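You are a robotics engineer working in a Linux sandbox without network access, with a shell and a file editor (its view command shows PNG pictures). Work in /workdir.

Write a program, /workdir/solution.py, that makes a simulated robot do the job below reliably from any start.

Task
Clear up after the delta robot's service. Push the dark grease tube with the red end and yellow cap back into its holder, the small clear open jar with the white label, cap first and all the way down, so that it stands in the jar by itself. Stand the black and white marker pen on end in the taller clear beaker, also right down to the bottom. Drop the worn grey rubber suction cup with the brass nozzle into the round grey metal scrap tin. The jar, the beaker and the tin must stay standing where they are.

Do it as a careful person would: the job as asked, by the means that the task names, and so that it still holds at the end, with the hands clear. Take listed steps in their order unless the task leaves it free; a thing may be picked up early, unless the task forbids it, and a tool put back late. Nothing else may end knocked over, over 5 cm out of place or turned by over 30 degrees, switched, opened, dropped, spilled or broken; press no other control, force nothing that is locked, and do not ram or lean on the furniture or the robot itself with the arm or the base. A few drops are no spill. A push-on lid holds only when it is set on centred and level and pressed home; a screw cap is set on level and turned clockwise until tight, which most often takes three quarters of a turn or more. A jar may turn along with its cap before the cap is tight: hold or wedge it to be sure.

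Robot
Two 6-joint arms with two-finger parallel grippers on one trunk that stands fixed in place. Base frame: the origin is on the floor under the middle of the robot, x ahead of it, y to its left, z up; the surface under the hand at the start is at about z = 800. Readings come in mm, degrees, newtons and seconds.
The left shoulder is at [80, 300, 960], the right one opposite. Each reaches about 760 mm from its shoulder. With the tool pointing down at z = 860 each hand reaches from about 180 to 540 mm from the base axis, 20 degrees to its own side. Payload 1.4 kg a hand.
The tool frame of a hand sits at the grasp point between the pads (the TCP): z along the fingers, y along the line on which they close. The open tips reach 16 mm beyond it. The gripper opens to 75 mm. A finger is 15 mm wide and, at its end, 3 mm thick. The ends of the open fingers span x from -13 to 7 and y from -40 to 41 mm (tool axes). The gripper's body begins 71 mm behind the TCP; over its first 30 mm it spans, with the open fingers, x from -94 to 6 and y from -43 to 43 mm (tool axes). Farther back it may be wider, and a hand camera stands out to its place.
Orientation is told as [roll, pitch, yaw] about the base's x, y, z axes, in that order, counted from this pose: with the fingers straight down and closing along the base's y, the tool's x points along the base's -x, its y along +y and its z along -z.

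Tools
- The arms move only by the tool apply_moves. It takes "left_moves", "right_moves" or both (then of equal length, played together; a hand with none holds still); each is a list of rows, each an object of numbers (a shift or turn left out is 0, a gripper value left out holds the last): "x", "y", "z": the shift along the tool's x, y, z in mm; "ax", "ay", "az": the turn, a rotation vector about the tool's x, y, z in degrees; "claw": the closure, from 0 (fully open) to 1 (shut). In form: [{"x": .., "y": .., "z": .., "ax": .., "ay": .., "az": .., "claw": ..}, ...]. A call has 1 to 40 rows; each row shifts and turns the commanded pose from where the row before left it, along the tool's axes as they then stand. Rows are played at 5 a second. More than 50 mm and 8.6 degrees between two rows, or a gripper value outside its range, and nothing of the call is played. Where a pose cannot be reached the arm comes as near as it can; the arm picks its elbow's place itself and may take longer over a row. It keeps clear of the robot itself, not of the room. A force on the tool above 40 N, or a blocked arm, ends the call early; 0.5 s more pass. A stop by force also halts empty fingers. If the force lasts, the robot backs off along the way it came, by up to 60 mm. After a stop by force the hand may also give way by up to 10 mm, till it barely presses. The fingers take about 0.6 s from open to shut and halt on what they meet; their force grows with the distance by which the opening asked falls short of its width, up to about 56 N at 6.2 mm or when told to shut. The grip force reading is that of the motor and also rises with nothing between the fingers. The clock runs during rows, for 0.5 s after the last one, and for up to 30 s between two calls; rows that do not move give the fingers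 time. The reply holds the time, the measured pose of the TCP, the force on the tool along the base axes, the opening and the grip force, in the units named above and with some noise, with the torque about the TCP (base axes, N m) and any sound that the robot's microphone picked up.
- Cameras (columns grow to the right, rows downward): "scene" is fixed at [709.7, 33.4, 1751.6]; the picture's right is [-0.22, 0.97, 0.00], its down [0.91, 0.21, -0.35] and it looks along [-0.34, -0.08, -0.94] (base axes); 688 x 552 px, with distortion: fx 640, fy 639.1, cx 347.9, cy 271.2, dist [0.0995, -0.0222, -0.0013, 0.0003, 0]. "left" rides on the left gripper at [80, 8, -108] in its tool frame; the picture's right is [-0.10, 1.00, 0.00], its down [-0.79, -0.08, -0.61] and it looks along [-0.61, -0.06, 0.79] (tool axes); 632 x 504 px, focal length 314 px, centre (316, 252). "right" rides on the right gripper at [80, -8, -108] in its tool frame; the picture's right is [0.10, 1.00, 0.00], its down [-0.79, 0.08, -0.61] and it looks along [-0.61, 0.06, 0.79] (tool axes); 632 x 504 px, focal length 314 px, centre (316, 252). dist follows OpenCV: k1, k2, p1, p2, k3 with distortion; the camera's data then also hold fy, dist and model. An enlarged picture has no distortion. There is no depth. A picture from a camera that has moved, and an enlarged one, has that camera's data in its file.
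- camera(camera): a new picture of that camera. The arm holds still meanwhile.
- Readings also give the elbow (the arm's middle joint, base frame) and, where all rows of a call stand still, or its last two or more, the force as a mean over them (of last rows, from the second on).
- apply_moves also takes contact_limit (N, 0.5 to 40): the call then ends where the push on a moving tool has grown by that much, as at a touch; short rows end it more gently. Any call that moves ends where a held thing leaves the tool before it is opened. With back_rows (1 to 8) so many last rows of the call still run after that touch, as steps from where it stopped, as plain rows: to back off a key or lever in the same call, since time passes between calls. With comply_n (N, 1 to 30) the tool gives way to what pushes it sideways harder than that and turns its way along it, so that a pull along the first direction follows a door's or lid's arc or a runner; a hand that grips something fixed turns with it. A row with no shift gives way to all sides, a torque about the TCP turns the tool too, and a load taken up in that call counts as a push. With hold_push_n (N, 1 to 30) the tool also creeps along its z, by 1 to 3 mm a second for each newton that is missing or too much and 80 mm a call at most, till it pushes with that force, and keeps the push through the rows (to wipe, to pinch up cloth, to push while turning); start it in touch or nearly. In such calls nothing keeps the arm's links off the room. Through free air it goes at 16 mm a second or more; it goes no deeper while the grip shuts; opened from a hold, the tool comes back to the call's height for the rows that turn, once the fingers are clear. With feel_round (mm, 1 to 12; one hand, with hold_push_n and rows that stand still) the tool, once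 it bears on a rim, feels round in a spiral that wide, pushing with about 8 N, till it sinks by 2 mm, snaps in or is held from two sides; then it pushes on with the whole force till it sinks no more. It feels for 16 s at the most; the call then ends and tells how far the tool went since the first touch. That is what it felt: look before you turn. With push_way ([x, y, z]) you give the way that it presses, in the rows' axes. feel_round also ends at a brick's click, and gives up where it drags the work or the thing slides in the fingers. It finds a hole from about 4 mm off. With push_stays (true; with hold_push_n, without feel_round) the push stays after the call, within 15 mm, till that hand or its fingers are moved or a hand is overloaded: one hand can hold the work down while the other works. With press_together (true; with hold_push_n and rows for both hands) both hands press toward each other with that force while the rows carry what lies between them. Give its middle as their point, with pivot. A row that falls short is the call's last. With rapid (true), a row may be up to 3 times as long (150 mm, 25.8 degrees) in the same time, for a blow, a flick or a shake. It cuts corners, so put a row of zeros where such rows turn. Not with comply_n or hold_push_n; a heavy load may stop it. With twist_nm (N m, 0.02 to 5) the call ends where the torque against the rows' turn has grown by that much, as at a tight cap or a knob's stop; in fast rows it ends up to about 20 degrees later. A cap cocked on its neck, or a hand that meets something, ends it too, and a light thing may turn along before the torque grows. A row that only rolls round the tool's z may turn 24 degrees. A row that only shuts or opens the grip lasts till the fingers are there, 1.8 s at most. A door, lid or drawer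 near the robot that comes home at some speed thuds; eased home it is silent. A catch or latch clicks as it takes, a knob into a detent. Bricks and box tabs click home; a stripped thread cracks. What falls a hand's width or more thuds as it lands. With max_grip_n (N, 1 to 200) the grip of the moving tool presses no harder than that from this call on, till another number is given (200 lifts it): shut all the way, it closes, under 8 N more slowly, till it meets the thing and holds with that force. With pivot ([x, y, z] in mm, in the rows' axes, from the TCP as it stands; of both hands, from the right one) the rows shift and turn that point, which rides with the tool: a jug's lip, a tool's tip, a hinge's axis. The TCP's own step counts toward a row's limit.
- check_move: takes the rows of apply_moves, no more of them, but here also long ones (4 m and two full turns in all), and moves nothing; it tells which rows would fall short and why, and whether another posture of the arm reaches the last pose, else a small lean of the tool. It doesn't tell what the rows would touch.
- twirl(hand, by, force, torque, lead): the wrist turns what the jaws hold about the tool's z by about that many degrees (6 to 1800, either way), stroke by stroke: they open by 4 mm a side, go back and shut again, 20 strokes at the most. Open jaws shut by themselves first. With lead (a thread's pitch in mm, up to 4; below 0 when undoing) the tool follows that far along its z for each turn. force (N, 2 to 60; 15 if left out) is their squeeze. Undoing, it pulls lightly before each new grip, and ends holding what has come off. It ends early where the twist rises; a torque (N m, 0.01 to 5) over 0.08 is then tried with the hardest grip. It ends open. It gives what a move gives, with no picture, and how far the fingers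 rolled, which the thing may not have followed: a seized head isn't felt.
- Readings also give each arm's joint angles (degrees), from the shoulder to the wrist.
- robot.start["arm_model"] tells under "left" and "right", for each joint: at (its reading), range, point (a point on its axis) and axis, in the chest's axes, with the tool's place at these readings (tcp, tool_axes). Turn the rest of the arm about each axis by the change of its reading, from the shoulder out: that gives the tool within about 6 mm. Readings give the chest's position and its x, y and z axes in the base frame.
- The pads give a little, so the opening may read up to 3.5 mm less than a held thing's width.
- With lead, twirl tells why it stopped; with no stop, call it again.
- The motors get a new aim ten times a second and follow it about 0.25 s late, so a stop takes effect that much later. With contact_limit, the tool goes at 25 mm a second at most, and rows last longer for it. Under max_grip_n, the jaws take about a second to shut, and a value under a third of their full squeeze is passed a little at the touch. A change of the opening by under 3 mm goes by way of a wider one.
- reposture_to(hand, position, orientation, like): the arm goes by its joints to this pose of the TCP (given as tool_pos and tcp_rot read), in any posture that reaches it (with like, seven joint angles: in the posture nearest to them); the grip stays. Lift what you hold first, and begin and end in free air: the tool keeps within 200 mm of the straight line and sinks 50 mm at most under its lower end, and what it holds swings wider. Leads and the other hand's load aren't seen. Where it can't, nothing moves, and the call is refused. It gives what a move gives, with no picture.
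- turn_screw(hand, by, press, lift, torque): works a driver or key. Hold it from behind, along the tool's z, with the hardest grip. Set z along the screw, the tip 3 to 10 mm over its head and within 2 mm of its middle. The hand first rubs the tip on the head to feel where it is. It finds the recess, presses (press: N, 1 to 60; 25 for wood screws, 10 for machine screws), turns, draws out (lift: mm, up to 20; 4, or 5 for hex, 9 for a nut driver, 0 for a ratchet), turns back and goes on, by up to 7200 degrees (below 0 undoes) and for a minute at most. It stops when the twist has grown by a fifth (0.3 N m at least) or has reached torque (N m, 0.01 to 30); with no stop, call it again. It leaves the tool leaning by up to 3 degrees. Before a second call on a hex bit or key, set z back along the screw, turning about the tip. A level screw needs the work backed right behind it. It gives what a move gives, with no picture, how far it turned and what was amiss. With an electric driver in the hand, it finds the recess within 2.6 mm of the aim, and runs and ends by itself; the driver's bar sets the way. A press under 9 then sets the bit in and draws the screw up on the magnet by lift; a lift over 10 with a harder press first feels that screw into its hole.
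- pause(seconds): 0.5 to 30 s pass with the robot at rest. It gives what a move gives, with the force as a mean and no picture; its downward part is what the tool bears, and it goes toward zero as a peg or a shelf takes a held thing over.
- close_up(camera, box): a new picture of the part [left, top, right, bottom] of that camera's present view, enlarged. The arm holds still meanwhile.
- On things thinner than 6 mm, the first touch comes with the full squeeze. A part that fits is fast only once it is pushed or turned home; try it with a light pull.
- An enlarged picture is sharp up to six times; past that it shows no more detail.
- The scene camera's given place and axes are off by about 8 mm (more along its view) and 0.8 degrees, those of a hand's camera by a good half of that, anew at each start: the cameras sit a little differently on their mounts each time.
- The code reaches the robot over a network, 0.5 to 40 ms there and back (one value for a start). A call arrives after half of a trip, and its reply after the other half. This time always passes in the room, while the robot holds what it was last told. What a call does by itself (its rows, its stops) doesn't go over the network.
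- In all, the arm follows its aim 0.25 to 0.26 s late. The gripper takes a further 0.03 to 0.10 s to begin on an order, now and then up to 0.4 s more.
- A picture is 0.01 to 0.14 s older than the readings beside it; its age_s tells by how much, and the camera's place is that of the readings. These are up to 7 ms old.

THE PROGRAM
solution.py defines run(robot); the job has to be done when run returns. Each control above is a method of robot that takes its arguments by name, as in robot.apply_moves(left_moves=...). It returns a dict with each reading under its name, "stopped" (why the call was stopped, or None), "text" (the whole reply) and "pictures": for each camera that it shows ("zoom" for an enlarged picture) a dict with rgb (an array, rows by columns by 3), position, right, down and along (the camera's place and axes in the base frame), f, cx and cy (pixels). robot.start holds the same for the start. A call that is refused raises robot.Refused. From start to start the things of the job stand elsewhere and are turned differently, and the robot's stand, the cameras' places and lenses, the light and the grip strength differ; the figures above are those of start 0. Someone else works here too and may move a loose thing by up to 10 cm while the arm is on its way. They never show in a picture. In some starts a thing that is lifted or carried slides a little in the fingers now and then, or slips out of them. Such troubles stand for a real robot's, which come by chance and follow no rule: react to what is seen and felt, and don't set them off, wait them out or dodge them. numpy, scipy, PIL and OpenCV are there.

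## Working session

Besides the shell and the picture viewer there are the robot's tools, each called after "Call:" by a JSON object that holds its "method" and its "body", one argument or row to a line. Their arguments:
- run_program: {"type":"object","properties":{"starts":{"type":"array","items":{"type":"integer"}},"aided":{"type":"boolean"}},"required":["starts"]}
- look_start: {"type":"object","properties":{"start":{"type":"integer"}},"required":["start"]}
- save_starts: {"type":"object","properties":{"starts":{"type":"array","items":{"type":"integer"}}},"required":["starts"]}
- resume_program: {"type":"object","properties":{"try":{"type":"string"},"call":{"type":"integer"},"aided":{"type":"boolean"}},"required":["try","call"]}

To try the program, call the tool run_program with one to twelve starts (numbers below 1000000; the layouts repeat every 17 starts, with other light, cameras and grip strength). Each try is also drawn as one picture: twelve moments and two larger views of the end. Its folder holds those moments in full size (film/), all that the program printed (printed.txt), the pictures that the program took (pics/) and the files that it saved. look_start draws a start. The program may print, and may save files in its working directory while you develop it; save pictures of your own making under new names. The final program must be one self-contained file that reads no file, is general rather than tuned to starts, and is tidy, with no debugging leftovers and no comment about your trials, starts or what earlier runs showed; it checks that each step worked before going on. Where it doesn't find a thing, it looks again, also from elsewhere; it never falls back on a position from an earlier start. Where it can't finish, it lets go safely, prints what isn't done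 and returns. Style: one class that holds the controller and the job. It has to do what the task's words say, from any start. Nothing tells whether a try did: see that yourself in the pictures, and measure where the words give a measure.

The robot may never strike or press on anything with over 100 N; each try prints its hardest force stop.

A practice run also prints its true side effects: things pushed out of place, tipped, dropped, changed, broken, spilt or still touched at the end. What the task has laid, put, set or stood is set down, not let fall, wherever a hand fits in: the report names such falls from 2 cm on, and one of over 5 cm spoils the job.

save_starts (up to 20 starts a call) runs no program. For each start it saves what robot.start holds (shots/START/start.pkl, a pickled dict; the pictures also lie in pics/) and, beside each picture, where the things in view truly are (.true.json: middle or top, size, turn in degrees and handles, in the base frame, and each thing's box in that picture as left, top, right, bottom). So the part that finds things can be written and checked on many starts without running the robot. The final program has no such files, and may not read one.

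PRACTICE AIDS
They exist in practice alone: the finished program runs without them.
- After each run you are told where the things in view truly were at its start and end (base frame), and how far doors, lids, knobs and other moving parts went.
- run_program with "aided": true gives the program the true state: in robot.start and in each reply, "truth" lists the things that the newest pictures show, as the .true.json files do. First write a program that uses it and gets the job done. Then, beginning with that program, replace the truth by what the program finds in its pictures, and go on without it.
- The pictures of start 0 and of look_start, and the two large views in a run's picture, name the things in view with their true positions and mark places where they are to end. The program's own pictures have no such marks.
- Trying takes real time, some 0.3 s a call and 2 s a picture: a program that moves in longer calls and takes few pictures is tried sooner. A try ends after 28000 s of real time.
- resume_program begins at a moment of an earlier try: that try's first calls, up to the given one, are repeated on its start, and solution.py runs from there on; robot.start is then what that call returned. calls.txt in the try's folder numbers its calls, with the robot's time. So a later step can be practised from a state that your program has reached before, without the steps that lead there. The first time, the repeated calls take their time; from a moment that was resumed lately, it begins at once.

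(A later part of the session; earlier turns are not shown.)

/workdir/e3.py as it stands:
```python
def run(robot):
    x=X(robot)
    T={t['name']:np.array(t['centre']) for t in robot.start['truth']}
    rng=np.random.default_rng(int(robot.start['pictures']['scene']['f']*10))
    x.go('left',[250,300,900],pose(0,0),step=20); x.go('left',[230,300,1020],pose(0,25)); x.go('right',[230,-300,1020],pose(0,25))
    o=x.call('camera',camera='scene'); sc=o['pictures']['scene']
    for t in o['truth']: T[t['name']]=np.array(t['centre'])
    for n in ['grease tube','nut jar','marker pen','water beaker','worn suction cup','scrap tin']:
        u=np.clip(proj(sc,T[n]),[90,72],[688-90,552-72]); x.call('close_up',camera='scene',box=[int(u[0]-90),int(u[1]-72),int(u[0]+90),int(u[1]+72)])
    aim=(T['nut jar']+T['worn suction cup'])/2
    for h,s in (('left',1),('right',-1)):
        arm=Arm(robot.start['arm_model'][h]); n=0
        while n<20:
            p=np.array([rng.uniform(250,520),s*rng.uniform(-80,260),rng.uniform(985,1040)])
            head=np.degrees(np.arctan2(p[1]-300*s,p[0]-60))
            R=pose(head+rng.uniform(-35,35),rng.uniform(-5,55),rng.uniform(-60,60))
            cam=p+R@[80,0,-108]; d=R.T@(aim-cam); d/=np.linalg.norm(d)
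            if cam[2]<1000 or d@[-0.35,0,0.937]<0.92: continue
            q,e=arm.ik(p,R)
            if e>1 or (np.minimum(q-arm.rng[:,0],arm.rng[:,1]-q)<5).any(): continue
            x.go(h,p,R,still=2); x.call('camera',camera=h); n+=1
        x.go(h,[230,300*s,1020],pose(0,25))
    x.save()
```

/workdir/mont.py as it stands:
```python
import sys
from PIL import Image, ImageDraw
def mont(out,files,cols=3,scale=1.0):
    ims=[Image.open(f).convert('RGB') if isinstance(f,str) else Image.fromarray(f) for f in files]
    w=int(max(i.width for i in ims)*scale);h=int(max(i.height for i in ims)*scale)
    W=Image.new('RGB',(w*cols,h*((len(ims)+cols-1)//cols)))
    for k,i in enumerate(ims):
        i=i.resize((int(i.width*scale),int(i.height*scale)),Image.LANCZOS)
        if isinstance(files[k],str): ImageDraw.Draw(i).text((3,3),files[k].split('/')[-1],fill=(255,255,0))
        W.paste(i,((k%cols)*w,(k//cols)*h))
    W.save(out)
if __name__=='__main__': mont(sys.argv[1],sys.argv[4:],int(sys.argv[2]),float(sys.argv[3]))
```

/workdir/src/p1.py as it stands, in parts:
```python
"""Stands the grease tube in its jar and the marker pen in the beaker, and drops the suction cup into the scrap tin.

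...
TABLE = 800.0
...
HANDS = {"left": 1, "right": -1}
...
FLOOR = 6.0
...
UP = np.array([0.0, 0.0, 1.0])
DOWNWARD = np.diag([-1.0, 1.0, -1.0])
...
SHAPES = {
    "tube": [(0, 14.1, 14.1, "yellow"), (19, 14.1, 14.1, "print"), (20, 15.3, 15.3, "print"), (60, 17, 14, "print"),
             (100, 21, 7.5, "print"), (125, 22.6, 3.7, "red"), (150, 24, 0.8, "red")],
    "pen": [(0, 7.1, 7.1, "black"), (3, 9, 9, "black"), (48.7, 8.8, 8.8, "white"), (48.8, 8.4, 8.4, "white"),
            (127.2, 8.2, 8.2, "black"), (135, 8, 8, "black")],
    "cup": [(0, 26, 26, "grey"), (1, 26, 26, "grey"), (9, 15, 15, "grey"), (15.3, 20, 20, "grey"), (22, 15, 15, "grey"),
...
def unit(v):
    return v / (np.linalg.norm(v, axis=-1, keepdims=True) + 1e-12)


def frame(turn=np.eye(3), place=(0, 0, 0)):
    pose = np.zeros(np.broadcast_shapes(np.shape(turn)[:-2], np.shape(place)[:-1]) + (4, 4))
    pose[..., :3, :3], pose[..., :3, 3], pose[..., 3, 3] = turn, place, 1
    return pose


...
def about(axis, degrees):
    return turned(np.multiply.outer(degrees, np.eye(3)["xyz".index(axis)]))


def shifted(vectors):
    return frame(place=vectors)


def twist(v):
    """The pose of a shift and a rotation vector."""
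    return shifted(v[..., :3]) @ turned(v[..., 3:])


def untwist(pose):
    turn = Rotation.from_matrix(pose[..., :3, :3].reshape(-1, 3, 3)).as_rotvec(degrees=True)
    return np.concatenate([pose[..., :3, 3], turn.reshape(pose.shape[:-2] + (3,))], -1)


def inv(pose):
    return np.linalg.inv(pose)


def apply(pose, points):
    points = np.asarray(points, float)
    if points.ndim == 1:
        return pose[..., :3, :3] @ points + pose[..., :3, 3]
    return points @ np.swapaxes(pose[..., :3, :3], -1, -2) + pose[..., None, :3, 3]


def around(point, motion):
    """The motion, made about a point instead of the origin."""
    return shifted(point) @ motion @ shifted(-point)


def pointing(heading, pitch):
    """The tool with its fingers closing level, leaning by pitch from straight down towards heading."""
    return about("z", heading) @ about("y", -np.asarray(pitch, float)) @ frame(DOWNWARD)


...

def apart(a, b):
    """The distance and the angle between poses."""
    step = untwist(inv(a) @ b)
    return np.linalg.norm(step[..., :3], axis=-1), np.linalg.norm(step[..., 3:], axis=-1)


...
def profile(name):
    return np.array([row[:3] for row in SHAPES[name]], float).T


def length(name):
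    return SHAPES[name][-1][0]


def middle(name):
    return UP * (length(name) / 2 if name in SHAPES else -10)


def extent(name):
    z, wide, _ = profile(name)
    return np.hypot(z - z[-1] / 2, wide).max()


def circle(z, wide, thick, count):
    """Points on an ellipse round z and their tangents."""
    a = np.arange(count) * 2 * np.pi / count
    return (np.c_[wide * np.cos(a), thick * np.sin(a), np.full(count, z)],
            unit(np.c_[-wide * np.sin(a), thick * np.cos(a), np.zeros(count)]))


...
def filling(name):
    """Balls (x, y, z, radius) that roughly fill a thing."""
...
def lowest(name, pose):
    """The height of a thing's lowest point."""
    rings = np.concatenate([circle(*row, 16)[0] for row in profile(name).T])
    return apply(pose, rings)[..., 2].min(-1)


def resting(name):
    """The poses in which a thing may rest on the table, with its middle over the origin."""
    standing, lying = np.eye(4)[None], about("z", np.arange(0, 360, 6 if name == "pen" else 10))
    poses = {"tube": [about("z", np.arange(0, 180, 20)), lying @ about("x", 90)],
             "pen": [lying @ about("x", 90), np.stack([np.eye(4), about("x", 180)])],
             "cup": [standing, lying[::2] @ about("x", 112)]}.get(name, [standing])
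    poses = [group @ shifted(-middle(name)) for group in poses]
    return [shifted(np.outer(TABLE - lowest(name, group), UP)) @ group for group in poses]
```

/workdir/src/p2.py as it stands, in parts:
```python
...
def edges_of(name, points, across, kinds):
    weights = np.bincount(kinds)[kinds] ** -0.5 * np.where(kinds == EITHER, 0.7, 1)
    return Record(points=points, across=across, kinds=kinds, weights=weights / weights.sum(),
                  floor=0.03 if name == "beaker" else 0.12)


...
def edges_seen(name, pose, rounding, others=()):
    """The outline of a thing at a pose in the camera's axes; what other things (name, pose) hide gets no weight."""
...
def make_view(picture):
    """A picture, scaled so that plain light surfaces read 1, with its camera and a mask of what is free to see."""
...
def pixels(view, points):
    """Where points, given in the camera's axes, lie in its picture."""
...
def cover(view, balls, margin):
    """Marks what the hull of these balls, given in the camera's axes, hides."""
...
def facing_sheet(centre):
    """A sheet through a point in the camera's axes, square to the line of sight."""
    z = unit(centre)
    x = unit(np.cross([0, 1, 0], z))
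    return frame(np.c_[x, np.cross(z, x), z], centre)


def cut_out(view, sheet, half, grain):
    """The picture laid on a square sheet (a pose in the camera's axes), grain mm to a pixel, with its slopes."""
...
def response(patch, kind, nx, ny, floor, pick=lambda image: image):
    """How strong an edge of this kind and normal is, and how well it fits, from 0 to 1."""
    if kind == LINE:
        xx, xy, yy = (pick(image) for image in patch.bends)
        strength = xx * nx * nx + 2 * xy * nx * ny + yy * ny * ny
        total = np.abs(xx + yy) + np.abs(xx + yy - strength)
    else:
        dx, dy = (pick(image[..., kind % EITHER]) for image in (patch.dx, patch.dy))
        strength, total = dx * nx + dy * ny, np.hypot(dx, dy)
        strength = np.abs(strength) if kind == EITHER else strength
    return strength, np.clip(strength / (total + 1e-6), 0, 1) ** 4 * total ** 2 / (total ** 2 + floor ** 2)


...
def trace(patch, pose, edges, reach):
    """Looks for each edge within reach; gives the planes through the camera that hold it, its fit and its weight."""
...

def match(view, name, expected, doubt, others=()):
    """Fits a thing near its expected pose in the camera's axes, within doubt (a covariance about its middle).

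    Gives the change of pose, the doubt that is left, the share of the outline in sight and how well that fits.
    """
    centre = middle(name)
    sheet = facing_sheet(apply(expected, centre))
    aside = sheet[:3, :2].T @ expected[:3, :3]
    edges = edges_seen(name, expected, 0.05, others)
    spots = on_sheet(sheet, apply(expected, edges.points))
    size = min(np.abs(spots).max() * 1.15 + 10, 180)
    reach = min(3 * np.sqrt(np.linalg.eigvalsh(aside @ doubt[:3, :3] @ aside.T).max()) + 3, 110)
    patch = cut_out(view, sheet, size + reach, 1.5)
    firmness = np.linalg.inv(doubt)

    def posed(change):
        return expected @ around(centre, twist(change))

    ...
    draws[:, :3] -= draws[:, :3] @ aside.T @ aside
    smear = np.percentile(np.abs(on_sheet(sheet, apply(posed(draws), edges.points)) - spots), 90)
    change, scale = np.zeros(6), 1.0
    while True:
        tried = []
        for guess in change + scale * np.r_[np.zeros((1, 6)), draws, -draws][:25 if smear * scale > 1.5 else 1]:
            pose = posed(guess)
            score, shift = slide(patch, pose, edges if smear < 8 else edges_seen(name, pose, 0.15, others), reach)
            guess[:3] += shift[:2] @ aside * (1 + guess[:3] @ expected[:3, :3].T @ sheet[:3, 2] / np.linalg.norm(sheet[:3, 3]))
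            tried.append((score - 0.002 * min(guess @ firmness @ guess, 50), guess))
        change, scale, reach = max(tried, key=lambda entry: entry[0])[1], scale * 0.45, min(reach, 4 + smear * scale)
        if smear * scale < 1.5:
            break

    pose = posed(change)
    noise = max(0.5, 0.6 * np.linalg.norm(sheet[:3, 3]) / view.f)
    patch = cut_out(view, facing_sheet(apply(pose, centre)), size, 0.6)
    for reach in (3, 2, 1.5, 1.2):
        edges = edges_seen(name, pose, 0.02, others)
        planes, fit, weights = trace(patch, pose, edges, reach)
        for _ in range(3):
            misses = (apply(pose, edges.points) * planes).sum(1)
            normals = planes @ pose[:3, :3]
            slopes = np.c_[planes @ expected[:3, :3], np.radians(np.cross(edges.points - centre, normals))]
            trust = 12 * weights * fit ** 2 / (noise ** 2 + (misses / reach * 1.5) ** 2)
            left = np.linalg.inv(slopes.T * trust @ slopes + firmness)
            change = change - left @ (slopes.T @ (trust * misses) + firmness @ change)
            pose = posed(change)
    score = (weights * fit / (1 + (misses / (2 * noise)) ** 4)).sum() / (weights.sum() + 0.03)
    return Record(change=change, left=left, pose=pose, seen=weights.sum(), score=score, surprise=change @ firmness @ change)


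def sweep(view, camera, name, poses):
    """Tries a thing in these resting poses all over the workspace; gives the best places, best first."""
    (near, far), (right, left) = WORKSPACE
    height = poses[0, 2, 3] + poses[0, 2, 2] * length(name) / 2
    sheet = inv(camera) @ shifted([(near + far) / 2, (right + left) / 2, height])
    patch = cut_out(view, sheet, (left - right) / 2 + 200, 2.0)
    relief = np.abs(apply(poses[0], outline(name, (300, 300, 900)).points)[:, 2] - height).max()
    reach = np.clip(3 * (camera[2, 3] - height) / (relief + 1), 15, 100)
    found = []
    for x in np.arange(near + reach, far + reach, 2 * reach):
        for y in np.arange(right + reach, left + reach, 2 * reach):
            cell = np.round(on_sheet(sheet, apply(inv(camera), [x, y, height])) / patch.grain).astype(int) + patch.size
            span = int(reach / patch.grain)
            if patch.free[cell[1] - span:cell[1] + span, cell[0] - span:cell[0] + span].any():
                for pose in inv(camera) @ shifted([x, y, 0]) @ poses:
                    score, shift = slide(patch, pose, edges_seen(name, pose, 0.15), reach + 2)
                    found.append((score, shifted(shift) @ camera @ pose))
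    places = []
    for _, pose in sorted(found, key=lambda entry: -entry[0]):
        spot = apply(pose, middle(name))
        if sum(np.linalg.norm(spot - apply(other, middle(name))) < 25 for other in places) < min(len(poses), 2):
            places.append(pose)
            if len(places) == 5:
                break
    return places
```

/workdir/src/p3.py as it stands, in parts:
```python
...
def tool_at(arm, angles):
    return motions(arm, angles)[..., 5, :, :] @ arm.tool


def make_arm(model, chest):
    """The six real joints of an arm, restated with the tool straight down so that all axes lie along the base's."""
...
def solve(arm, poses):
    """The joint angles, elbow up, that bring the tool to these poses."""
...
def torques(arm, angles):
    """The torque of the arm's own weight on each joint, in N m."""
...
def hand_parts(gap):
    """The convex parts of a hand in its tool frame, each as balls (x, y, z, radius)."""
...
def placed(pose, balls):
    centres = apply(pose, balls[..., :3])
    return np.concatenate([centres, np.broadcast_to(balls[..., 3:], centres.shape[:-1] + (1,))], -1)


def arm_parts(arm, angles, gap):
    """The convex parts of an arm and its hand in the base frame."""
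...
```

```bash
cd /workdir/src; sed -i 's/about("x", 112)/about("x", 103)/' p1.py; cat > p4.py <<'E'
# Grasps

# Mean and deviation of each arm's errors: its camera's mount, its foot, its joints' zeros, their give under
# the arm's weight (degrees for each N m), and the play of the tool, which changes as the arm moves.
ARM_ERRORS = {
    "mount": (np.zeros(6), [2.7, 2.7, 6, 0.35, 0.35, 0.35]),
    "foot": ([0, 0, 0, 0, -0.5, 0], [6, 6, 6, 0.7, 0.7, 0.6]),
    "zeros": (np.zeros(6), [0.3, 0.8, 1.7, 1.7, 1.7, 1.7]),
    "give": ([0, 0.04, 0.06, 0.2, 0.65, 0], [0.01, 0.1, 0.12, 0.3, 0.45, 0.4]),
    "play": (np.zeros(6), [2, 2, 2, 0.25, 0.25, 0.25]),
}
SCENE_ERRORS = [9, 9, 18, 0.9, 0.9, 0.9]
# Where along its axis a thing may be held, and with what force.
HOLDS = {"tube": (105,), "pen": (18, 117), "cup": (24,)}
SQUEEZE = {"tube": 25, "pen": 30, "cup": 25}
# The least score of a match that is believed.
GOOD = {"tube": 0.33, "pen": 0.5, "cup": 0.42, "jar": 0.4, "beaker": 0.5, "tin": 0.4}


def bearing(v):
    return np.degrees(np.arctan2(v[1], v[0]))


def headings_for(name, pose):
    """The headings from which level fingers close squarely on a thing."""
    if abs(pose[2, 2]) < 0.8:
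        return bearing(pose[:3, 2]) + np.array([0, 180])
    return bearing(pose[:3, 0]) + np.arange(0, 360, 90) if name == "tube" else np.arange(0, 360, 15)


def grasp_pose(name, pose, heading, pitch, hold):
    """The tool round a thing, hold mm along its axis, with the fingertips just off what it rests on."""
    tool = shifted(apply(pose, np.multiply.outer(hold, UP))) @ pointing(heading, pitch)
    tips = apply(tool, [[6, 0, 15], [-4, 0, 15]])[..., 2].min(-1)
    short = np.maximum(max(lowest(name, pose), TABLE) + 2 - tips, 0) / np.cos(np.radians(pitch))
    return backed(tool, short)


def width_in(name, held):
    """The width between the pads of a thing that lies at this pose in the tool frame."""
    z, wide, thick = profile(name)
    back = inv(held)
    wide, thick = (np.interp(back[2, 3], z, half) for half in (wide, thick))
    return 40.0 if name == "cup" else 2 * np.hypot(wide * back[0, 1], thick * back[1, 1])


def backed(pose, distance):
    return pose @ shifted(np.multiply.outer(distance, -UP))


def raised(pose, height):
    return shifted(np.multiply.outer(height, UP)) @ pose


def foot_of(name, held):
    """The end of a held thing that goes down first, and the way up from it, in the tool frame."""
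    if name == "pen" and inv(held)[2, 3] < length(name) / 2:
        return apply(held, UP * length(name)), -held[:3, 2]
    return apply(held, middle(name) * (name == "cup")), held[:3, 2]


def setting_pose(name, held, holder, heading, lean, drop):
    """The tool that holds a thing, leaning by lean, drop mm over the middle of its holder's floor."""
    foot, up = foot_of(name, held)
    ahead = unit(np.cross([0, 1, 0], up))
    tool = about("z", heading) @ about("y", lean) @ frame(np.array([ahead, np.cross(up, ahead), up]))
    place = holder[:3, 3] - apply(tool, foot)
    place[..., 2] = holder[2, 3] + FLOOR + drop - lowest(name, tool @ held)
    return shifted(place) @ tool


def grid(*choices):
    return [axis.ravel() for axis in np.meshgrid(*choices)]


def clutter_in(view, camera, things):
    """Maps of the distance to the other things on the table, as (height, map): dark ones and coloured trays."""
    x, y = np.meshgrid(np.arange(200, 900, 4), np.arange(-600, 600, 4), indexing="ij")
    maps = []
    for height in (72, 32):
        where = pixels(view, apply(inv(camera), np.stack([x, y, np.full(x.shape, TABLE + height)], -1))).astype(np.float32)
        rgb = cv2.remap(cv2.GaussianBlur(view.rgb, (0, 0), 1), where, None, cv2.INTER_LINEAR)
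        known = Record(**{**vars(view), "free": view.free.copy()})
        for name, pose in things.items():
            cover(known, placed(inv(camera) @ pose, filling(name)), 14)
        free = cv2.remap(known.free, where, None, cv2.INTER_NEAREST) > 0
        coloured = np.ptp(rgb, axis=2) > 0.38 * rgb.max(2) + 0.03
        marked = free & (coloured if height == 32 else ~coloured & (rgb.mean(2) < 0.5))
        marked = cv2.morphologyEx(marked.astype(np.uint8), cv2.MORPH_OPEN, np.ones((3, 3)))
        count, labels, stats, _ = cv2.connectedComponentsWithStats(marked)
        beyond_edge = stats[:, cv2.CC_STAT_TOP] < 18
        marked = (marked > 0) & (~beyond_edge & (stats[:, cv2.CC_STAT_AREA] > 120))[labels]
        maps.append((height, 4 * cv2.distanceTransform((~marked).astype(np.uint8), cv2.DIST_L2, 5) - (height > 32) * 8 - 4))
    return maps


class Job:
    """The controller: what it knows of the robot and the things, how it looks and moves, and the job itself."""

    def __init__(self, robot):
        self.robot = robot
        start = robot.start
        self.arms = {hand: make_arm(start["arm_model"][hand], np.array(start["chest position"])) for hand in HANDS}
        blocks = {"scene": (np.zeros(6), SCENE_ERRORS), **{name: (np.zeros(6), np.ones(6)) for name in SHAPES},
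                  **{(hand, part): errors for hand in HANDS for part, errors in ARM_ERRORS.items()}}
        self.slots = {key: slice(6 * i, 6 * i + 6) for i, key in enumerate(blocks)}
        self.state = np.concatenate([mean for mean, _ in blocks.values()])
        self.doubt = np.diag(np.concatenate([deviation for _, deviation in blocks.values()]) ** 2)
        self.things, self.clutter, self.reading, self.gap = {}, [], {}, {}
        self.read(start)
        self.aim = dict(self.reading)
        self.lenses = {camera: make_view(picture) for camera, picture in start["pictures"].items()}
        self.mounts = {hand: inv(self.reading[hand]) @ self.lenses[hand].given for hand in HANDS}

    # What is believed

    def read(self, reply):
        for hand in HANDS:
            turn = Rotation.from_euler("xyz", reply[hand + "_tcp_rot"], degrees=True).as_matrix() @ DOWNWARD
            reading = frame(turn, reply[hand + "_tool_pos"])
            shift, angle = apart(self.reading.get(hand, reading), reading)
            kept, slot = np.exp(-shift / 150 - angle / 40), self.slots[hand, "play"]
            self.state[slot] *= kept
            self.doubt[slot] *= kept
            self.doubt[:, slot] *= kept
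            self.doubt[slot, slot] += np.diag(np.square(ARM_ERRORS["play"][1])) * (1 - kept ** 2)
            self.reading[hand], self.gap[hand] = reading, reply[hand + "_finger_gap"]

    def tool(self, hand, state=None, reading=None):
        """Where the tool truly is when it reads so."""
        arm, state = self.arms[hand], self.state if state is None else state
        foot, zeros, give, play = (state[..., self.slots[hand, part]] for part in ("foot", "zeros", "give", "play"))
        angles = solve(arm, self.reading[hand] if reading is None else reading)
        bent = tool_at(arm, angles + zeros + give * torques(arm, angles))
        return around(arm.points[0], twist(foot)) @ bent @ twist(play)

    def reading_for(self, hand, pose):
        reading = pose
        for _ in range(3):
            reading = reading @ inv(self.tool(hand, reading=reading)) @ pose
        return reading

    def camera(self, camera, state=None):
        state = self.state if state is None else state
        if camera == "scene":
            return self.lenses[camera].given @ twist(state[..., self.slots[camera]])
        return self.tool(camera, state) @ self.mounts[camera] @ twist(state[..., self.slots[camera, "mount"]])

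    def pose(self, name, state=None):
        state = self.state if state is None else state
        thing = self.things[name]
        pose = thing.pose @ around(middle(name), twist(state[..., self.slots[name]]))
        return self.tool(thing.hand, state) @ pose if thing.hand else pose

    def in_camera(self, camera, name, state):
        pose = self.tool(camera, state) if name == "fingers" else self.pose(name, state)
        return inv(self.camera(camera, state)) @ pose

    def load(self, hand):
        """The name of what this hand holds and its pose in the tool frame, or None."""
        for name, thing in self.things.items():
            if thing.hand == hand:
                return name, inv(self.tool(hand)) @ self.pose(name)
        return None

    def own_axes(self, name, pose, deviations):
        """The covariance, in a thing's own axes, of deviations along and about the axes that its pose is given in."""
        axes = np.kron(np.eye(2), pose[:3, :3])
        doubt = axes.T * np.square(deviations) @ axes
        if name != "tube":
            doubt[5], doubt[:, 5], doubt[5, 5] = 0, 0, 0.01
        return doubt

    def believe(self, name, pose, deviations, hand=None):
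        """Starts afresh on a thing; a held thing's pose is given in its hand's tool frame."""
        slot = self.slots[name]
        self.things[name] = Record(pose=pose, hand=hand)
        self.state[slot], self.doubt[slot], self.doubt[:, slot] = 0, 0, 0
        self.loosen(name, deviations)

    def loosen(self, name, deviations):
        slot = self.slots[name]
        self.doubt[slot, slot] += self.own_axes(name, self.things[name].pose, deviations)

    def linearise(self, view, name, pose, state):
        """How a thing should lie off this pose in a camera, how that varies with the state, and its covariance."""
        probes = state + 0.01 * np.eye(len(state) + 1, len(state), -1)
        offsets = untwist(around(-middle(name), inv(pose) @ self.in_camera(view.camera, name, probes)))
        slopes = (offsets[1:] - offsets[0]).T / 0.01
        sight = 0.02 * (inv(pose)[:3, 3] - middle(name)) * (name != "fingers")
        unmodelled = np.diag([0.4, 0.4, 0.4, 0.3, 0.3, 0.3]) ** 2 * (0.1 if name == "fingers" else 1)
        unmodelled[:3, :3] += np.outer(sight, sight)
        return offsets[0], slopes, slopes @ self.doubt @ slopes.T + unmodelled

    def absorb(self, view, name, found, gate=30):
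        """Takes a match into the filter, unless it is too far from what is believed."""
        state = self.state
        for _ in range(3):
            offset, slopes, spread = self.linearise(view, name, found.pose, state)
            offset = offset + slopes @ (self.state - state)
            firmness = np.linalg.inv(spread)
            left = np.linalg.inv(found.firmness + firmness)
            change = left @ (found.pull - found.firmness @ offset)
            gain = self.doubt @ slopes.T @ firmness
            state = self.state + gain @ change
        if change @ firmness @ change + (offset + change) @ found.firmness @ (offset + change) > gate:
            return False
        self.state, self.doubt = state, self.doubt - gain @ (spread - left) @ gain.T
        self.doubt = (self.doubt + self.doubt.T) / 2
        return True

    # Looking

    def picture(self, camera, name=None):
        """A new view, enlarged round a thing if one is named, with the robot masked out."""
        if name:
            lens, centre = self.lenses[camera], apply(self.in_camera(camera, name, self.state), middle(name))
            size = np.array(lens.free.shape[::-1])
            half = size / 2 * np.clip((extent(name) + 40) * lens.f / max(centre[2], 1) / (size[1] / 2), 0.2, 1)
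            spot = np.clip(pixels(lens, centre), half, size - half)
            box = [int(edge) for edge in np.r_[spot - half, spot + half]]
            view = make_view(self.robot.close_up(camera=camera, box=box)["pictures"]["zoom"])
        else:
            view = make_view(self.robot.camera(camera=camera)["pictures"][camera])
        return self.masked(view, camera)

    def masked(self, view, camera):
        view.camera = camera
        if camera in HANDS:
            self.reading[camera] = view.given @ inv(self.mounts[camera])
        for hand, arm in self.arms.items():
            tool = self.tool(hand)
            if hand == camera:
                parts = [placed(tool, part) for part in hand_parts(self.gap[hand])[:4]]
            else:
                parts = arm_parts(arm, solve(arm, tool), self.gap[hand])
            for part in parts:
                cover(view, placed(inv(self.camera(camera)), part), 1 if hand == camera else 6)
        return view

    def screens(self, view, name):
        """The other things, which may hide this one, as (name, pose in the camera's axes)."""
        back = inv(self.camera(view.camera))
        return [(other, back @ self.pose(other)) for other in self.things if other not in (name, "beaker")]

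    def fit(self, view, name, leeway=None):
        """Matches a thing round where it is believed to be, with more leeway if given."""
        expected = self.in_camera(view.camera, name, self.state)
        spread = self.linearise(view, name, expected, self.state)[2]
        if leeway is not None:
            spread = spread + self.own_axes(name, self.things[name].pose, leeway)
        return match(view, name, expected, spread, [] if name == "fingers" else self.screens(view, name))

    def learn(self, view, skip=()):
        """Refines the beliefs from all things that show clearly in a view, the clearest first."""
        fits = {name: self.fit(view, name) for name in self.things if name not in skip}
        clear = [name for name, found in fits.items() if found.seen > 0.5 and found.score > GOOD[name] + 0.05]
        for name in sorted(clear, key=lambda name: -fits[name].seen * (fits[name].score - GOOD[name])):
            self.absorb(view, name, fits[name], gate=20)

    def check(self, view, name):
        """Tells whether a thing is "there", has "moved" a little, is "gone", or is "hidden" in this view."""
        leeway = (8, 1, 8, 2, 10, 2) if self.things[name].hand else (12, 12, 0.5, 0.5, 0.5, 8)
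        near, wide = self.fit(view, name), self.fit(view, name, leeway)
        better = wide.seen > 0.35 and wide.score > max(near.score + 0.1, GOOD[name] + 0.05)
        if not better and near.seen > 0.25 and near.score > GOOD[name] and self.absorb(view, name, near):
            return "there"
        if wide.seen > 0.35 and wide.score > GOOD[name] + 0.05:
            self.loosen(name, np.multiply(leeway, 2))
            self.absorb(view, name, wide, gate=np.inf)
            return "moved"
        return "gone" if near.seen > 0.6 else "hidden"

    def candidates(self, view, name, poses, deviations):
        """Matches a thing round each of these poses; gives the poses found that are plausible, best first."""
        camera, screens, ranked = self.camera(view.camera), self.screens(view, name), []
        for pose in poses:
            found = match(view, name, inv(camera) @ pose, self.own_axes(name, pose, deviations), screens)
            if found.seen > 0.35 and found.score > GOOD[name] * 0.8:
                ranked.append((found.score * found.seen ** 0.3, camera @ found.pose))
        return sorted(ranked, key=lambda entry: -entry[0])

    def confirm(self, camera, name, pose, deviations):
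        """Believes a thing to be at a pose if an enlarged picture bears that out."""
        self.believe(name, pose, deviations)
        view = self.picture(camera, name)
        doubt = self.own_axes(name, pose, np.minimum(deviations, 3))
        found = match(view, name, self.in_camera(camera, name, self.state), doubt, self.screens(view, name))
        if found.seen > 0.35 and found.score > GOOD[name] and self.absorb(view, name, found, gate=np.inf):
            return True
        del self.things[name]
        return False

    def find(self, view, name):
        """Searches the whole workspace in a view for a thing at rest."""
        self.things.pop(name, None)
        camera, ranked = self.camera(view.camera), []
        others = [apply(self.pose(other), middle(other)) for other in self.things]
        for poses in resting(name):
            places = [pose for pose in sweep(view, camera, name, poses)
                      if all(np.linalg.norm((apply(pose, middle(name)) - other)[:2]) > 25 for other in others)]
            ranked += self.candidates(view, name, places, (2, 2, 0.3, 0.5, 0.5, 5))
            if ranked and max(score for score, _ in ranked) > GOOD[name] + 0.15:
                break
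        for _, pose in sorted(ranked, key=lambda entry: -entry[0])[:3]:
            level = 0.3 if abs(pose[2, 2]) > 0.95 or name == "pen" else 5
            if self.confirm(view.camera, name, settled(name, pose), (40, 40, level, level, level, 10)):
                return True
        return False

E
python3 - <<'E'
s=open('p2.py').read()
old=s[s.index("    pose = posed(change)\n    noise ="):s.index("def sweep(")]
new='''    pose = posed(change)
    noise = max(0.5, 0.6 * np.linalg.norm(sheet[:3, 3]) / view.f)
    patch = cut_out(view, facing_sheet(apply(pose, centre)), size, 0.6)
    for reach in (3, 2, 1.5, 1.2):
        edges = edges_seen(name, pose, 0.02, others)
        planes, fit, weights = trace(patch, pose, edges, reach)
        for _ in range(3):
            misses, normals = (apply(pose, edges.points) * planes).sum(1), planes @ pose[:3, :3]
            slopes = np.c_[normals, np.radians(np.cross(edges.points - centre, normals))]
            trust = 12 * weights * fit ** 2 / (noise ** 2 + (misses / reach * 1.5) ** 2)
            held_by, pull = slopes.T * trust @ slopes, -slopes.T @ (trust * misses)
            change = untwist(around(-centre, inv(expected) @ pose))
            step = np.linalg.solve(held_by + firmness, pull - firmness @ change)
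            pose = pose @ around(centre, twist(step))
    score = (weights * fit / (1 + (misses / (2 * noise)) ** 4)).sum() / (weights.sum() + 0.03)
    return Record(pose=pose, firmness=held_by, pull=pull - held_by @ step, seen=weights.sum(), score=score)


'''
s=s.replace(old,new)
s=s.replace("Gives the change of pose, the doubt that is left, the share of the outline in sight and how well that fits.","Gives the pose, how firmly the edges hold it and which way they pull, the share of them in sight and their score.")
s=s.replace('''    sheet = facing_sheet(apply(expected, centre))
    aside =''','''    spot = apply(expected, centre)
    if spot[2] < 30 or np.abs(pixels(view, spot) / view.free.shape[::-1] - 0.5).max() > 0.75:
        return Record(seen=0, score=0)
    sheet = facing_sheet(spot)
    aside =''')
s=s.replace("np.linalg.norm(sheet[:3, 3])","np.linalg.norm(spot)")
s=s.replace("guess[:3] += shift[:2] @ aside * (1 + guess[:3] @ expected[:3, :3].T @ sheet[:3, 2] / np.linalg.norm(spot))","guess[:3] += shift[:2] @ aside * np.linalg.norm(apply(pose, centre)) / np.linalg.norm(spot)")
open('p2.py','w').write(s)
s=open('p1.py').read()
s+='''def settled(name, pose):
    """The pose put down on the table, and upright if it nearly is."""
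    if abs(pose[2, 2]) > 0.95:
        pose = shifted(pose[:3, 3]) @ about("z", bearing(pose[:3, 0])) @ about("x", 0 if pose[2, 2] > 0 else 180)
    return shifted(UP * (TABLE - lowest(name, pose))) @ pose


'''
s=s.replace('''def apart(a, b):''','''def bearing(v):
    return np.degrees(np.arctan2(v[1], v[0]))


def apart(a, b):''')
open('p1.py','w').write(s)
s=open('p4.py').read()
s=s.replace('''def bearing(v):
    return np.degrees(np.arctan2(v[1], v[0]))


''','')
open('p4.py','w').write(s)
E
cd /workdir; cat > lib.py <<'E'
import pickle,time,json,glob,sys,os
exec(''.join(open(f'/workdir/src/p{i}.py').read() for i in (1,2,3,4,5) if os.path.exists(f'/workdir/src/p{i}.py')))
from mont import mont
np.set_printoptions(precision=2,suppress=True,linewidth=170)
NAMES={'grease tube':'tube','nut jar':'jar','marker pen':'pen','water beaker':'beaker','worn suction cup':'cup','scrap tin':'tin'}
def centres(ts): return {NAMES[t['name']]:np.array(t['centre'],float) for t in ts if t['name'] in NAMES}
def overlay(view,things,scale=1):
    im=np.clip(view.rgb*150,0,255).astype(np.uint8)
    im[view.free==0]=im[view.free==0]//2+np.array([0,0,40],np.uint8)
    im=cv2.resize(im,None,fx=scale,fy=scale,interpolation=cv2.INTER_CUBIC)
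    col=[(0,255,0),(255,0,255),(0,0,255),(0,255,255),(0,255,0)]
    for n,T in things.items():
        if apply(T,middle(n))[2]<20: continue
        e=edges_seen(n,T,0.02)
        for u,k in zip(pixels(view,apply(T,e.points)),e.kinds):
            if np.abs(u).max()<3000: cv2.circle(im,tuple(np.round(((u+.5)*scale-.5)*16).astype(int)),16,col[k],-1,cv2.LINE_AA,4)
    return im
E
cat > tf.py <<'E'
from lib import *
for s in map(int,sys.argv[1:]):
    st=pickle.load(open(f'shots/{s}/start.pkl','rb'))
    t=json.load(open(glob.glob(f'shots/{s}/pics/*scene.true.json')[0])); tr=centres(t if isinstance(t,list) else t['things'])
    j=Job(Record(start=st)); v=j.masked(make_view(st['pictures']['scene']),'scene'); cam=j.camera('scene')
    line=f'{s}:'
    for n in SHAPES:
        t0=time.time()
        r=j.candidates(v,n,sweep(v,cam,n,resting(n)[0]),(2,2,.3,.5,.5,5))
        d=[np.linalg.norm((apply(p,middle(n))-tr[n])[:2]) if n in tr else 999 for _,p in r]
        good=max([sc for (sc,_),e in zip(r,d) if e<50]+[0]); bad=max([sc for (sc,_),e in zip(r,d) if e>=50]+[0])
        line+=f' {n} {good:.2f}/{bad:.2f} ({time.time()-t0:.0f}s)'+('!!' if good<=bad else '')
    print(line,flush=True)
E
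python3 tf.py 0 1 2
```

```text
0: tube 0.45/0.27 (1s) pen 0.75/0.41 (1s) cup 0.79/0.00 (0s) jar 0.77/0.00 (0s) beaker 0.64/0.00 (0s) tin 0.65/0.24 (0s)
1: tube 0.50/0.28 (1s) pen 0.75/0.54 (1s) cup 0.74/0.00 (0s) jar 0.68/0.00 (0s) beaker 0.80/0.00 (0s) tin 0.72/0.00 (0s)
2: tube 0.48/0.36 (1s) pen 0.80/0.49 (1s) cup 0.80/0.00 (0s) jar 0.68/0.00 (0s) beaker 0.76/0.41 (0s) tin 0.66/0.00 (0s)
```

```bash
cd /workdir; export OMP_NUM_THREADS=1 OPENBLAS_NUM_THREADS=1; (python3 tf.py $(seq 3 19) > tmp/f1.txt &  python3 tf.py $(seq 20 36) > tmp/f2.txt; wait); cat tmp/f1.txt tmp/f2.txt | sed 's/ ([0-9]*s)//g'
```

```text
3: tube 0.50/0.33 pen 0.78/0.49 cup 0.68/0.00 jar 0.72/0.00 beaker 0.73/0.45 tin 0.84/0.32
4: tube 0.54/0.31 pen 0.77/0.41 cup 0.80/0.00 jar 0.68/0.00 beaker 0.80/0.00 tin 0.73/0.00
5: tube 0.38/0.32 pen 0.75/0.48 cup 0.85/0.00 jar 0.75/0.00 beaker 0.66/0.61 tin 0.76/0.00
6: tube 0.52/0.32 pen 0.75/0.52 cup 0.85/0.00 jar 0.67/0.00 beaker 0.80/0.49 tin 0.73/0.00
7: tube 0.39/0.00 pen 0.76/0.53 cup 0.79/0.00 jar 0.80/0.00 beaker 0.79/0.00 tin 0.53/0.00
8: tube 0.58/0.28 pen 0.78/0.49 cup 0.87/0.00 jar 0.71/0.00 beaker 0.71/0.49 tin 0.61/0.26
9: tube 0.49/0.27 pen 0.75/0.49 cup 0.82/0.00 jar 0.65/0.00 beaker 0.71/0.00 tin 0.69/0.33
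10: tube 0.47/0.36 pen 0.81/0.52 cup 0.78/0.00 jar 0.71/0.00 beaker 0.80/0.45 tin 0.70/0.00
11: tube 0.52/0.30 pen 0.75/0.50 cup 0.88/0.00 jar 0.70/0.00 beaker 0.64/0.00 tin 0.57/0.00
12: tube 0.43/0.31 pen 0.67/0.44 cup 0.79/0.35 jar 0.76/0.00 beaker 0.86/0.00 tin 0.41/0.00
13: tube 0.58/0.27 pen 0.77/0.49 cup 0.82/0.00 jar 0.69/0.00 beaker 0.70/0.00 tin 0.52/0.00
14: tube 0.54/0.00 pen 0.75/0.00 cup 0.77/0.00 jar 0.76/0.00 beaker 0.77/0.41 tin 0.73/0.00
15: tube 0.50/0.28 pen 0.76/0.51 cup 0.73/0.00 jar 0.70/0.00 beaker 0.82/0.00 tin 0.63/0.33
16: tube 0.00/0.31!! pen 0.75/0.49 cup 0.87/0.00 jar 0.78/0.00 beaker 0.54/0.54!! tin 0.82/0.28
17: tube 0.00/0.00!! pen 0.75/0.45 cup 0.87/0.00 jar 0.81/0.00 beaker 0.55/0.45 tin 0.69/0.29
18: tube 0.49/0.00 pen 0.75/0.44 cup 0.76/0.35 jar 0.74/0.00 beaker 0.83/0.00 tin 0.68/0.34
19: tube 0.47/0.31 pen 0.73/0.43 cup 0.84/0.00 jar 0.70/0.00 beaker 0.62/0.47 tin 0.72/0.00
20: tube 0.61/0.30 pen 0.77/0.51 cup 0.78/0.00 jar 0.73/0.00 beaker 0.80/0.43 tin 0.68/0.00
21: tube 0.46/0.00 pen 0.74/0.40 cup 0.82/0.35 jar 0.77/0.00 beaker 0.85/0.00 tin 0.65/0.00
22: tube 0.42/0.37 pen 0.70/0.46 cup 0.63/0.00 jar 0.60/0.00 beaker 0.64/0.00 tin 0.66/0.00
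23: tube 0.38/0.00 pen 0.64/0.40 cup 0.74/0.00 jar 0.74/0.00 beaker 0.60/0.41 tin 0.37/0.00
24: tube 0.47/0.00 pen 0.81/0.40 cup 0.83/0.00 jar 0.77/0.00 beaker 0.67/0.00 tin 0.57/0.00
25: tube 0.45/0.30 pen 0.78/0.50 cup 0.79/0.00 jar 0.75/0.00 beaker 0.75/0.44 tin 0.80/0.00
26: tube 0.64/0.22 pen 0.77/0.41 cup 0.85/0.00 jar 0.78/0.00 beaker 0.79/0.00 tin 0.69/0.00
27: tube 0.35/0.00 pen 0.73/0.41 cup 0.83/0.00 jar 0.71/0.00 beaker 0.86/0.00 tin 0.60/0.32
28: tube 0.45/0.32 pen 0.73/0.48 cup 0.84/0.00 jar 0.76/0.00 beaker 0.81/0.00 tin 0.77/0.00
29: tube 0.42/0.24 pen 0.74/0.52 cup 0.87/0.00 jar 0.69/0.00 beaker 0.82/0.00 tin 0.47/0.00
30: tube 0.41/0.32 pen 0.68/0.50 cup 0.79/0.00 jar 0.77/0.00 beaker 0.41/0.51!! tin 0.72/0.00
31: tube 0.63/0.24 pen 0.82/0.50 cup 0.76/0.00 jar 0.79/0.00 beaker 0.61/0.42 tin 0.60/0.00
32: tube 0.56/0.00 pen 0.74/0.49 cup 0.65/0.00 jar 0.70/0.00 beaker 0.64/0.00 tin 0.78/0.00
33: tube 0.58/0.27 pen 0.75/0.49 cup 0.86/0.00 jar 0.76/0.00 beaker 0.79/0.00 tin 0.66/0.00
34: tube 0.36/0.31 pen 0.75/0.45 cup 0.83/0.34 jar 0.75/0.00 beaker 0.69/0.47 tin 0.73/0.00
35: tube 0.00/0.30!! pen 0.77/0.57 cup 0.69/0.00 jar 0.79/0.00 beaker 0.80/0.51 tin 0.67/0.00
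36: tube 0.64/0.28 pen 0.73/0.42 cup 0.86/0.00 jar 0.75/0.00 beaker 0.57/0.00 tin 0.58/0.00
```

```bash
cd /workdir; cat > tg.py <<'E'
from lib import *
out=[]
for a in sys.argv[1:]:
    s,n=a.split(':')
    st=pickle.load(open(f'shots/{s}/start.pkl','rb'))
    t=json.load(open(glob.glob(f'shots/{s}/pics/*scene.true.json')[0])); t=t if isinstance(t,list) else t['things']
    j=Job(Record(start=st)); v=j.masked(make_view(st['pictures']['scene']),'scene'); cam=j.camera('scene')
    b=[x for x in t if NAMES.get(x['name'])==n][0]['box']; c=np.array([b[0]+b[2],b[1]+b[3]])//2
    r=j.candidates(v,n,sweep(v,cam,n,resting(n)[0]),(2,2,.3,.5,.5,5))
    im=overlay(v,{n:inv(cam)@r[0][1]} if r else {},3)
    im=np.pad(im,((300,300),(300,300),(0,0)))
    out.append(np.ascontiguousarray(im[c[1]*3+300-165:c[1]*3+300+165,c[0]*3+300-165:c[0]*3+300+165]))
mont('tmp/a.png',out,4,1)
E
python3 tg.py 16:tube 17:tube 35:tube 5:tube 30:beaker 16:beaker 17:beaker 23:tin 12:tin 29:tin 34:tube 27:tube
```

```text
(no output)
```

View /workdir/tmp/a.png

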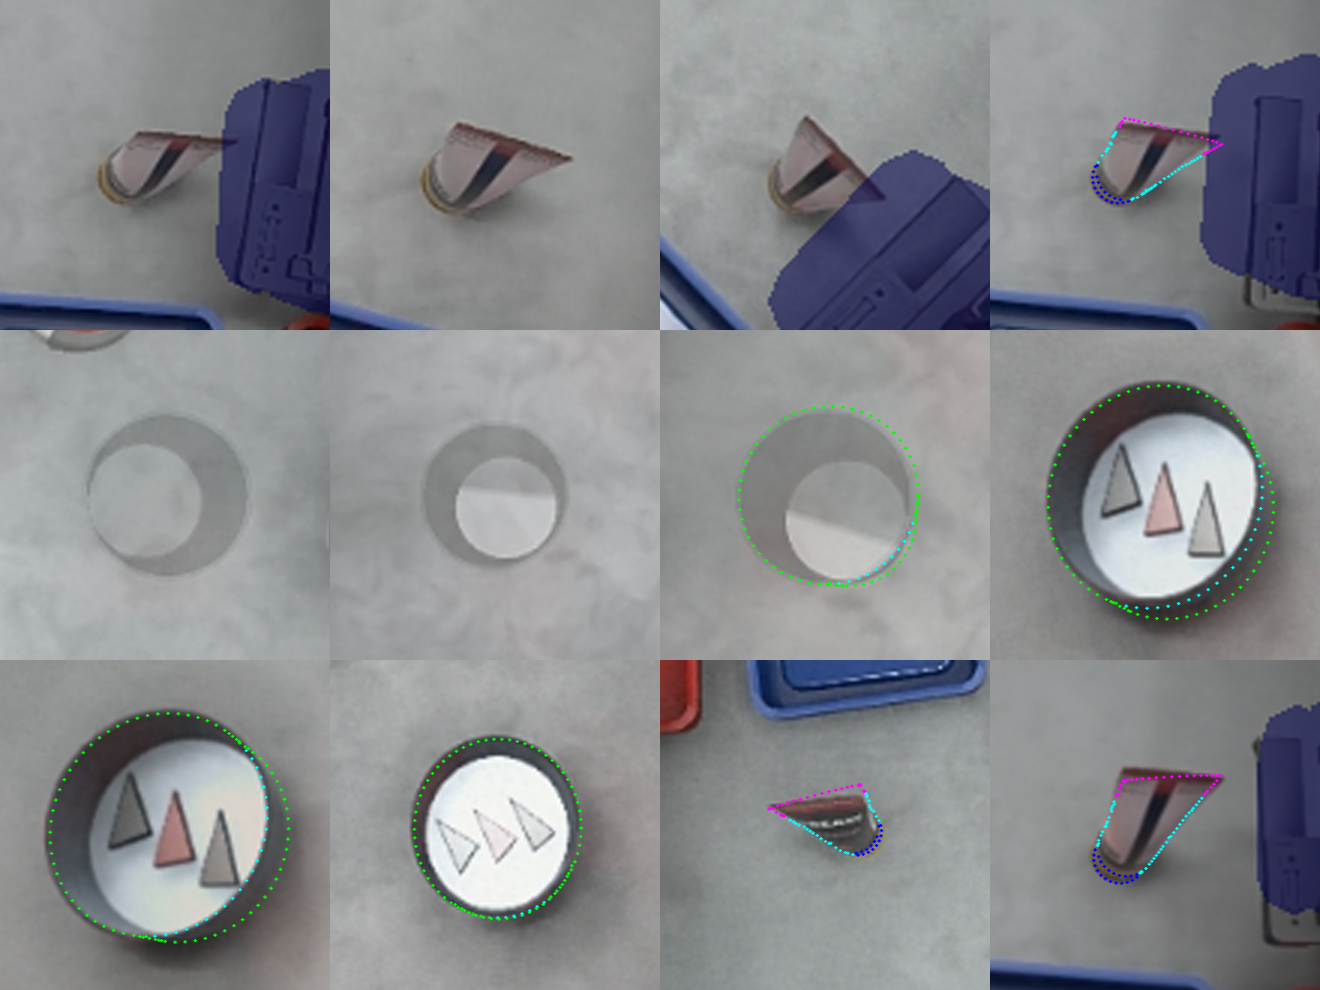

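```bash
cd /workdir; python3 - <<'E'
s=open('src/p2.py').read()
s=s.replace('''    return Record(points=points, across=across, kinds=kinds, weights=weights / weights.sum(),
                  floor=0.03 if name == "beaker" else 0.12)''','''    return Record(points=points, across=across, kinds=kinds, weights=weights / weights.sum(),
                  floor=0.2 if name == "beaker" else 1)''')
s=s.replace("total ** 2 / (total ** 2 + floor ** 2)","total ** 2 / (total ** 2 + (floor * FAINT[kind]) ** 2)")
s=s.replace('''    centre = middle(name)
    spot = apply(expected, centre)''','''    centre = middle(name)
    spot = apply(expected, centre)''')
open('src/p2.py','w').write(s)
s=open('src/p1.py').read()
s=s.replace("MIX = ","FAINT = (0.12, 0.05, 0.05, 0.1, 0.1)\nMIX = ")
open('src/p1.py','w').write(s)
s=open('src/p4.py').read()
s=s.replace('''            found = match(view, name, inv(camera) @ pose, self.own_axes(name, pose, deviations), screens)
''','''            expected = inv(camera) @ pose
            found = match(view, name, expected, self.own_axes(name, pose, deviations) + sight_doubt(name, expected), screens)
''')
s=s.replace('''        sight = 0.02 * (inv(pose)[:3, 3] - middle(name)) * (name != "fingers")
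        unmodelled = np.diag([0.4, 0.4, 0.4, 0.3, 0.3, 0.3]) ** 2 * (0.1 if name == "fingers" else 1)
        unmodelled[:3, :3] += np.outer(sight, sight)
''','''        unmodelled = np.eye(6) * 0.01 if name == "fingers" else np.eye(6) * 0.12 + sight_doubt(name, pose)
''')
s=s.replace('''        doubt = self.own_axes(name, pose, np.minimum(deviations, 3))
        found = match(view, name, self.in_camera(camera, name, self.state), doubt, self.screens(view, name))
''','''        expected = self.in_camera(camera, name, self.state)
        doubt = self.own_axes(name, pose, np.minimum(deviations, (4, 4, 4, 8, 8, 8))) + sight_doubt(name, expected)
        found = match(view, name, expected, doubt, self.screens(view, name))
''')
s=s.replace("(2, 2, 0.3, 0.5, 0.5, 5)","(2, 2, 0.3, 0.7, 0.7, 7)")
open('src/p4.py','w').write(s)
s=open('src/p2.py').read()
s=s.replace('''def match(view''','''def sight_doubt(name, pose):
    """The covariance of a thing's apparent distance from a camera, which its size tells only roughly."""
    sight = np.r_[0.02 * (inv(pose)[:3, 3] - middle(name)), 0, 0, 0]
    return np.outer(sight, sight)


def match(view''')
open('src/p2.py','w').write(s)
E
sed -i 's/(2,2,.3,.5,.5,5)/(2,2,.3,.7,.7,7)/' tf.py tg.py
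export OMP_NUM_THREADS=1 OPENBLAS_NUM_THREADS=1; (python3 tf.py $(seq 0 18) > tmp/f1.txt &  python3 tf.py $(seq 19 36) > tmp/f2.txt; wait); cat tmp/f1.txt tmp/f2.txt | sed 's/ ([0-9]*s)//g' > tmp/f.txt; python3 - <<'E'
import re,numpy as np
L=open('/workdir/tmp/f.txt').read()
for n in 'tube pen cup jar beaker tin'.split():
    a=np.array(re.findall(n+r' ([\d.]+)/([\d.]+)',L),float); print(n,'true',np.sort(a[:,0])[:8],np.argsort(a[:,0])[:4],np.median(a[:,0]),'false',np.sort(a[:,1])[-4:])
E
```

```text
tube true [0.5  0.52 0.53 0.57 0.57 0.59 0.6  0.6 ] [30 16 35  5] 0.66 false [0.38 0.38 0.39 0.43]
pen true [0.7  0.71 0.73 0.74 0.74 0.75 0.75 0.75] [23 30 29 12] 0.76 false [0.54 0.54 0.54 0.58]
cup true [0.67 0.69 0.7  0.71 0.75 0.75 0.76 0.77] [22 32 35  3] 0.83 false [0.38 0.39 0.4  0.44]
jar true [0.69 0.72 0.73 0.73 0.73 0.73 0.74 0.74] [22  6  4  1] 0.78 false [0.   0.   0.   0.26]
beaker true [0.77 0.79 0.81 0.81 0.81 0.82 0.82 0.83] [13 24  7  0] 0.87 false [0.52 0.53 0.57 0.62]
tin true [0.41 0.54 0.55 0.63 0.65 0.66 0.67 0.68] [23  0 29 12] 0.74 false [0.34 0.34 0.34 0.34]
```

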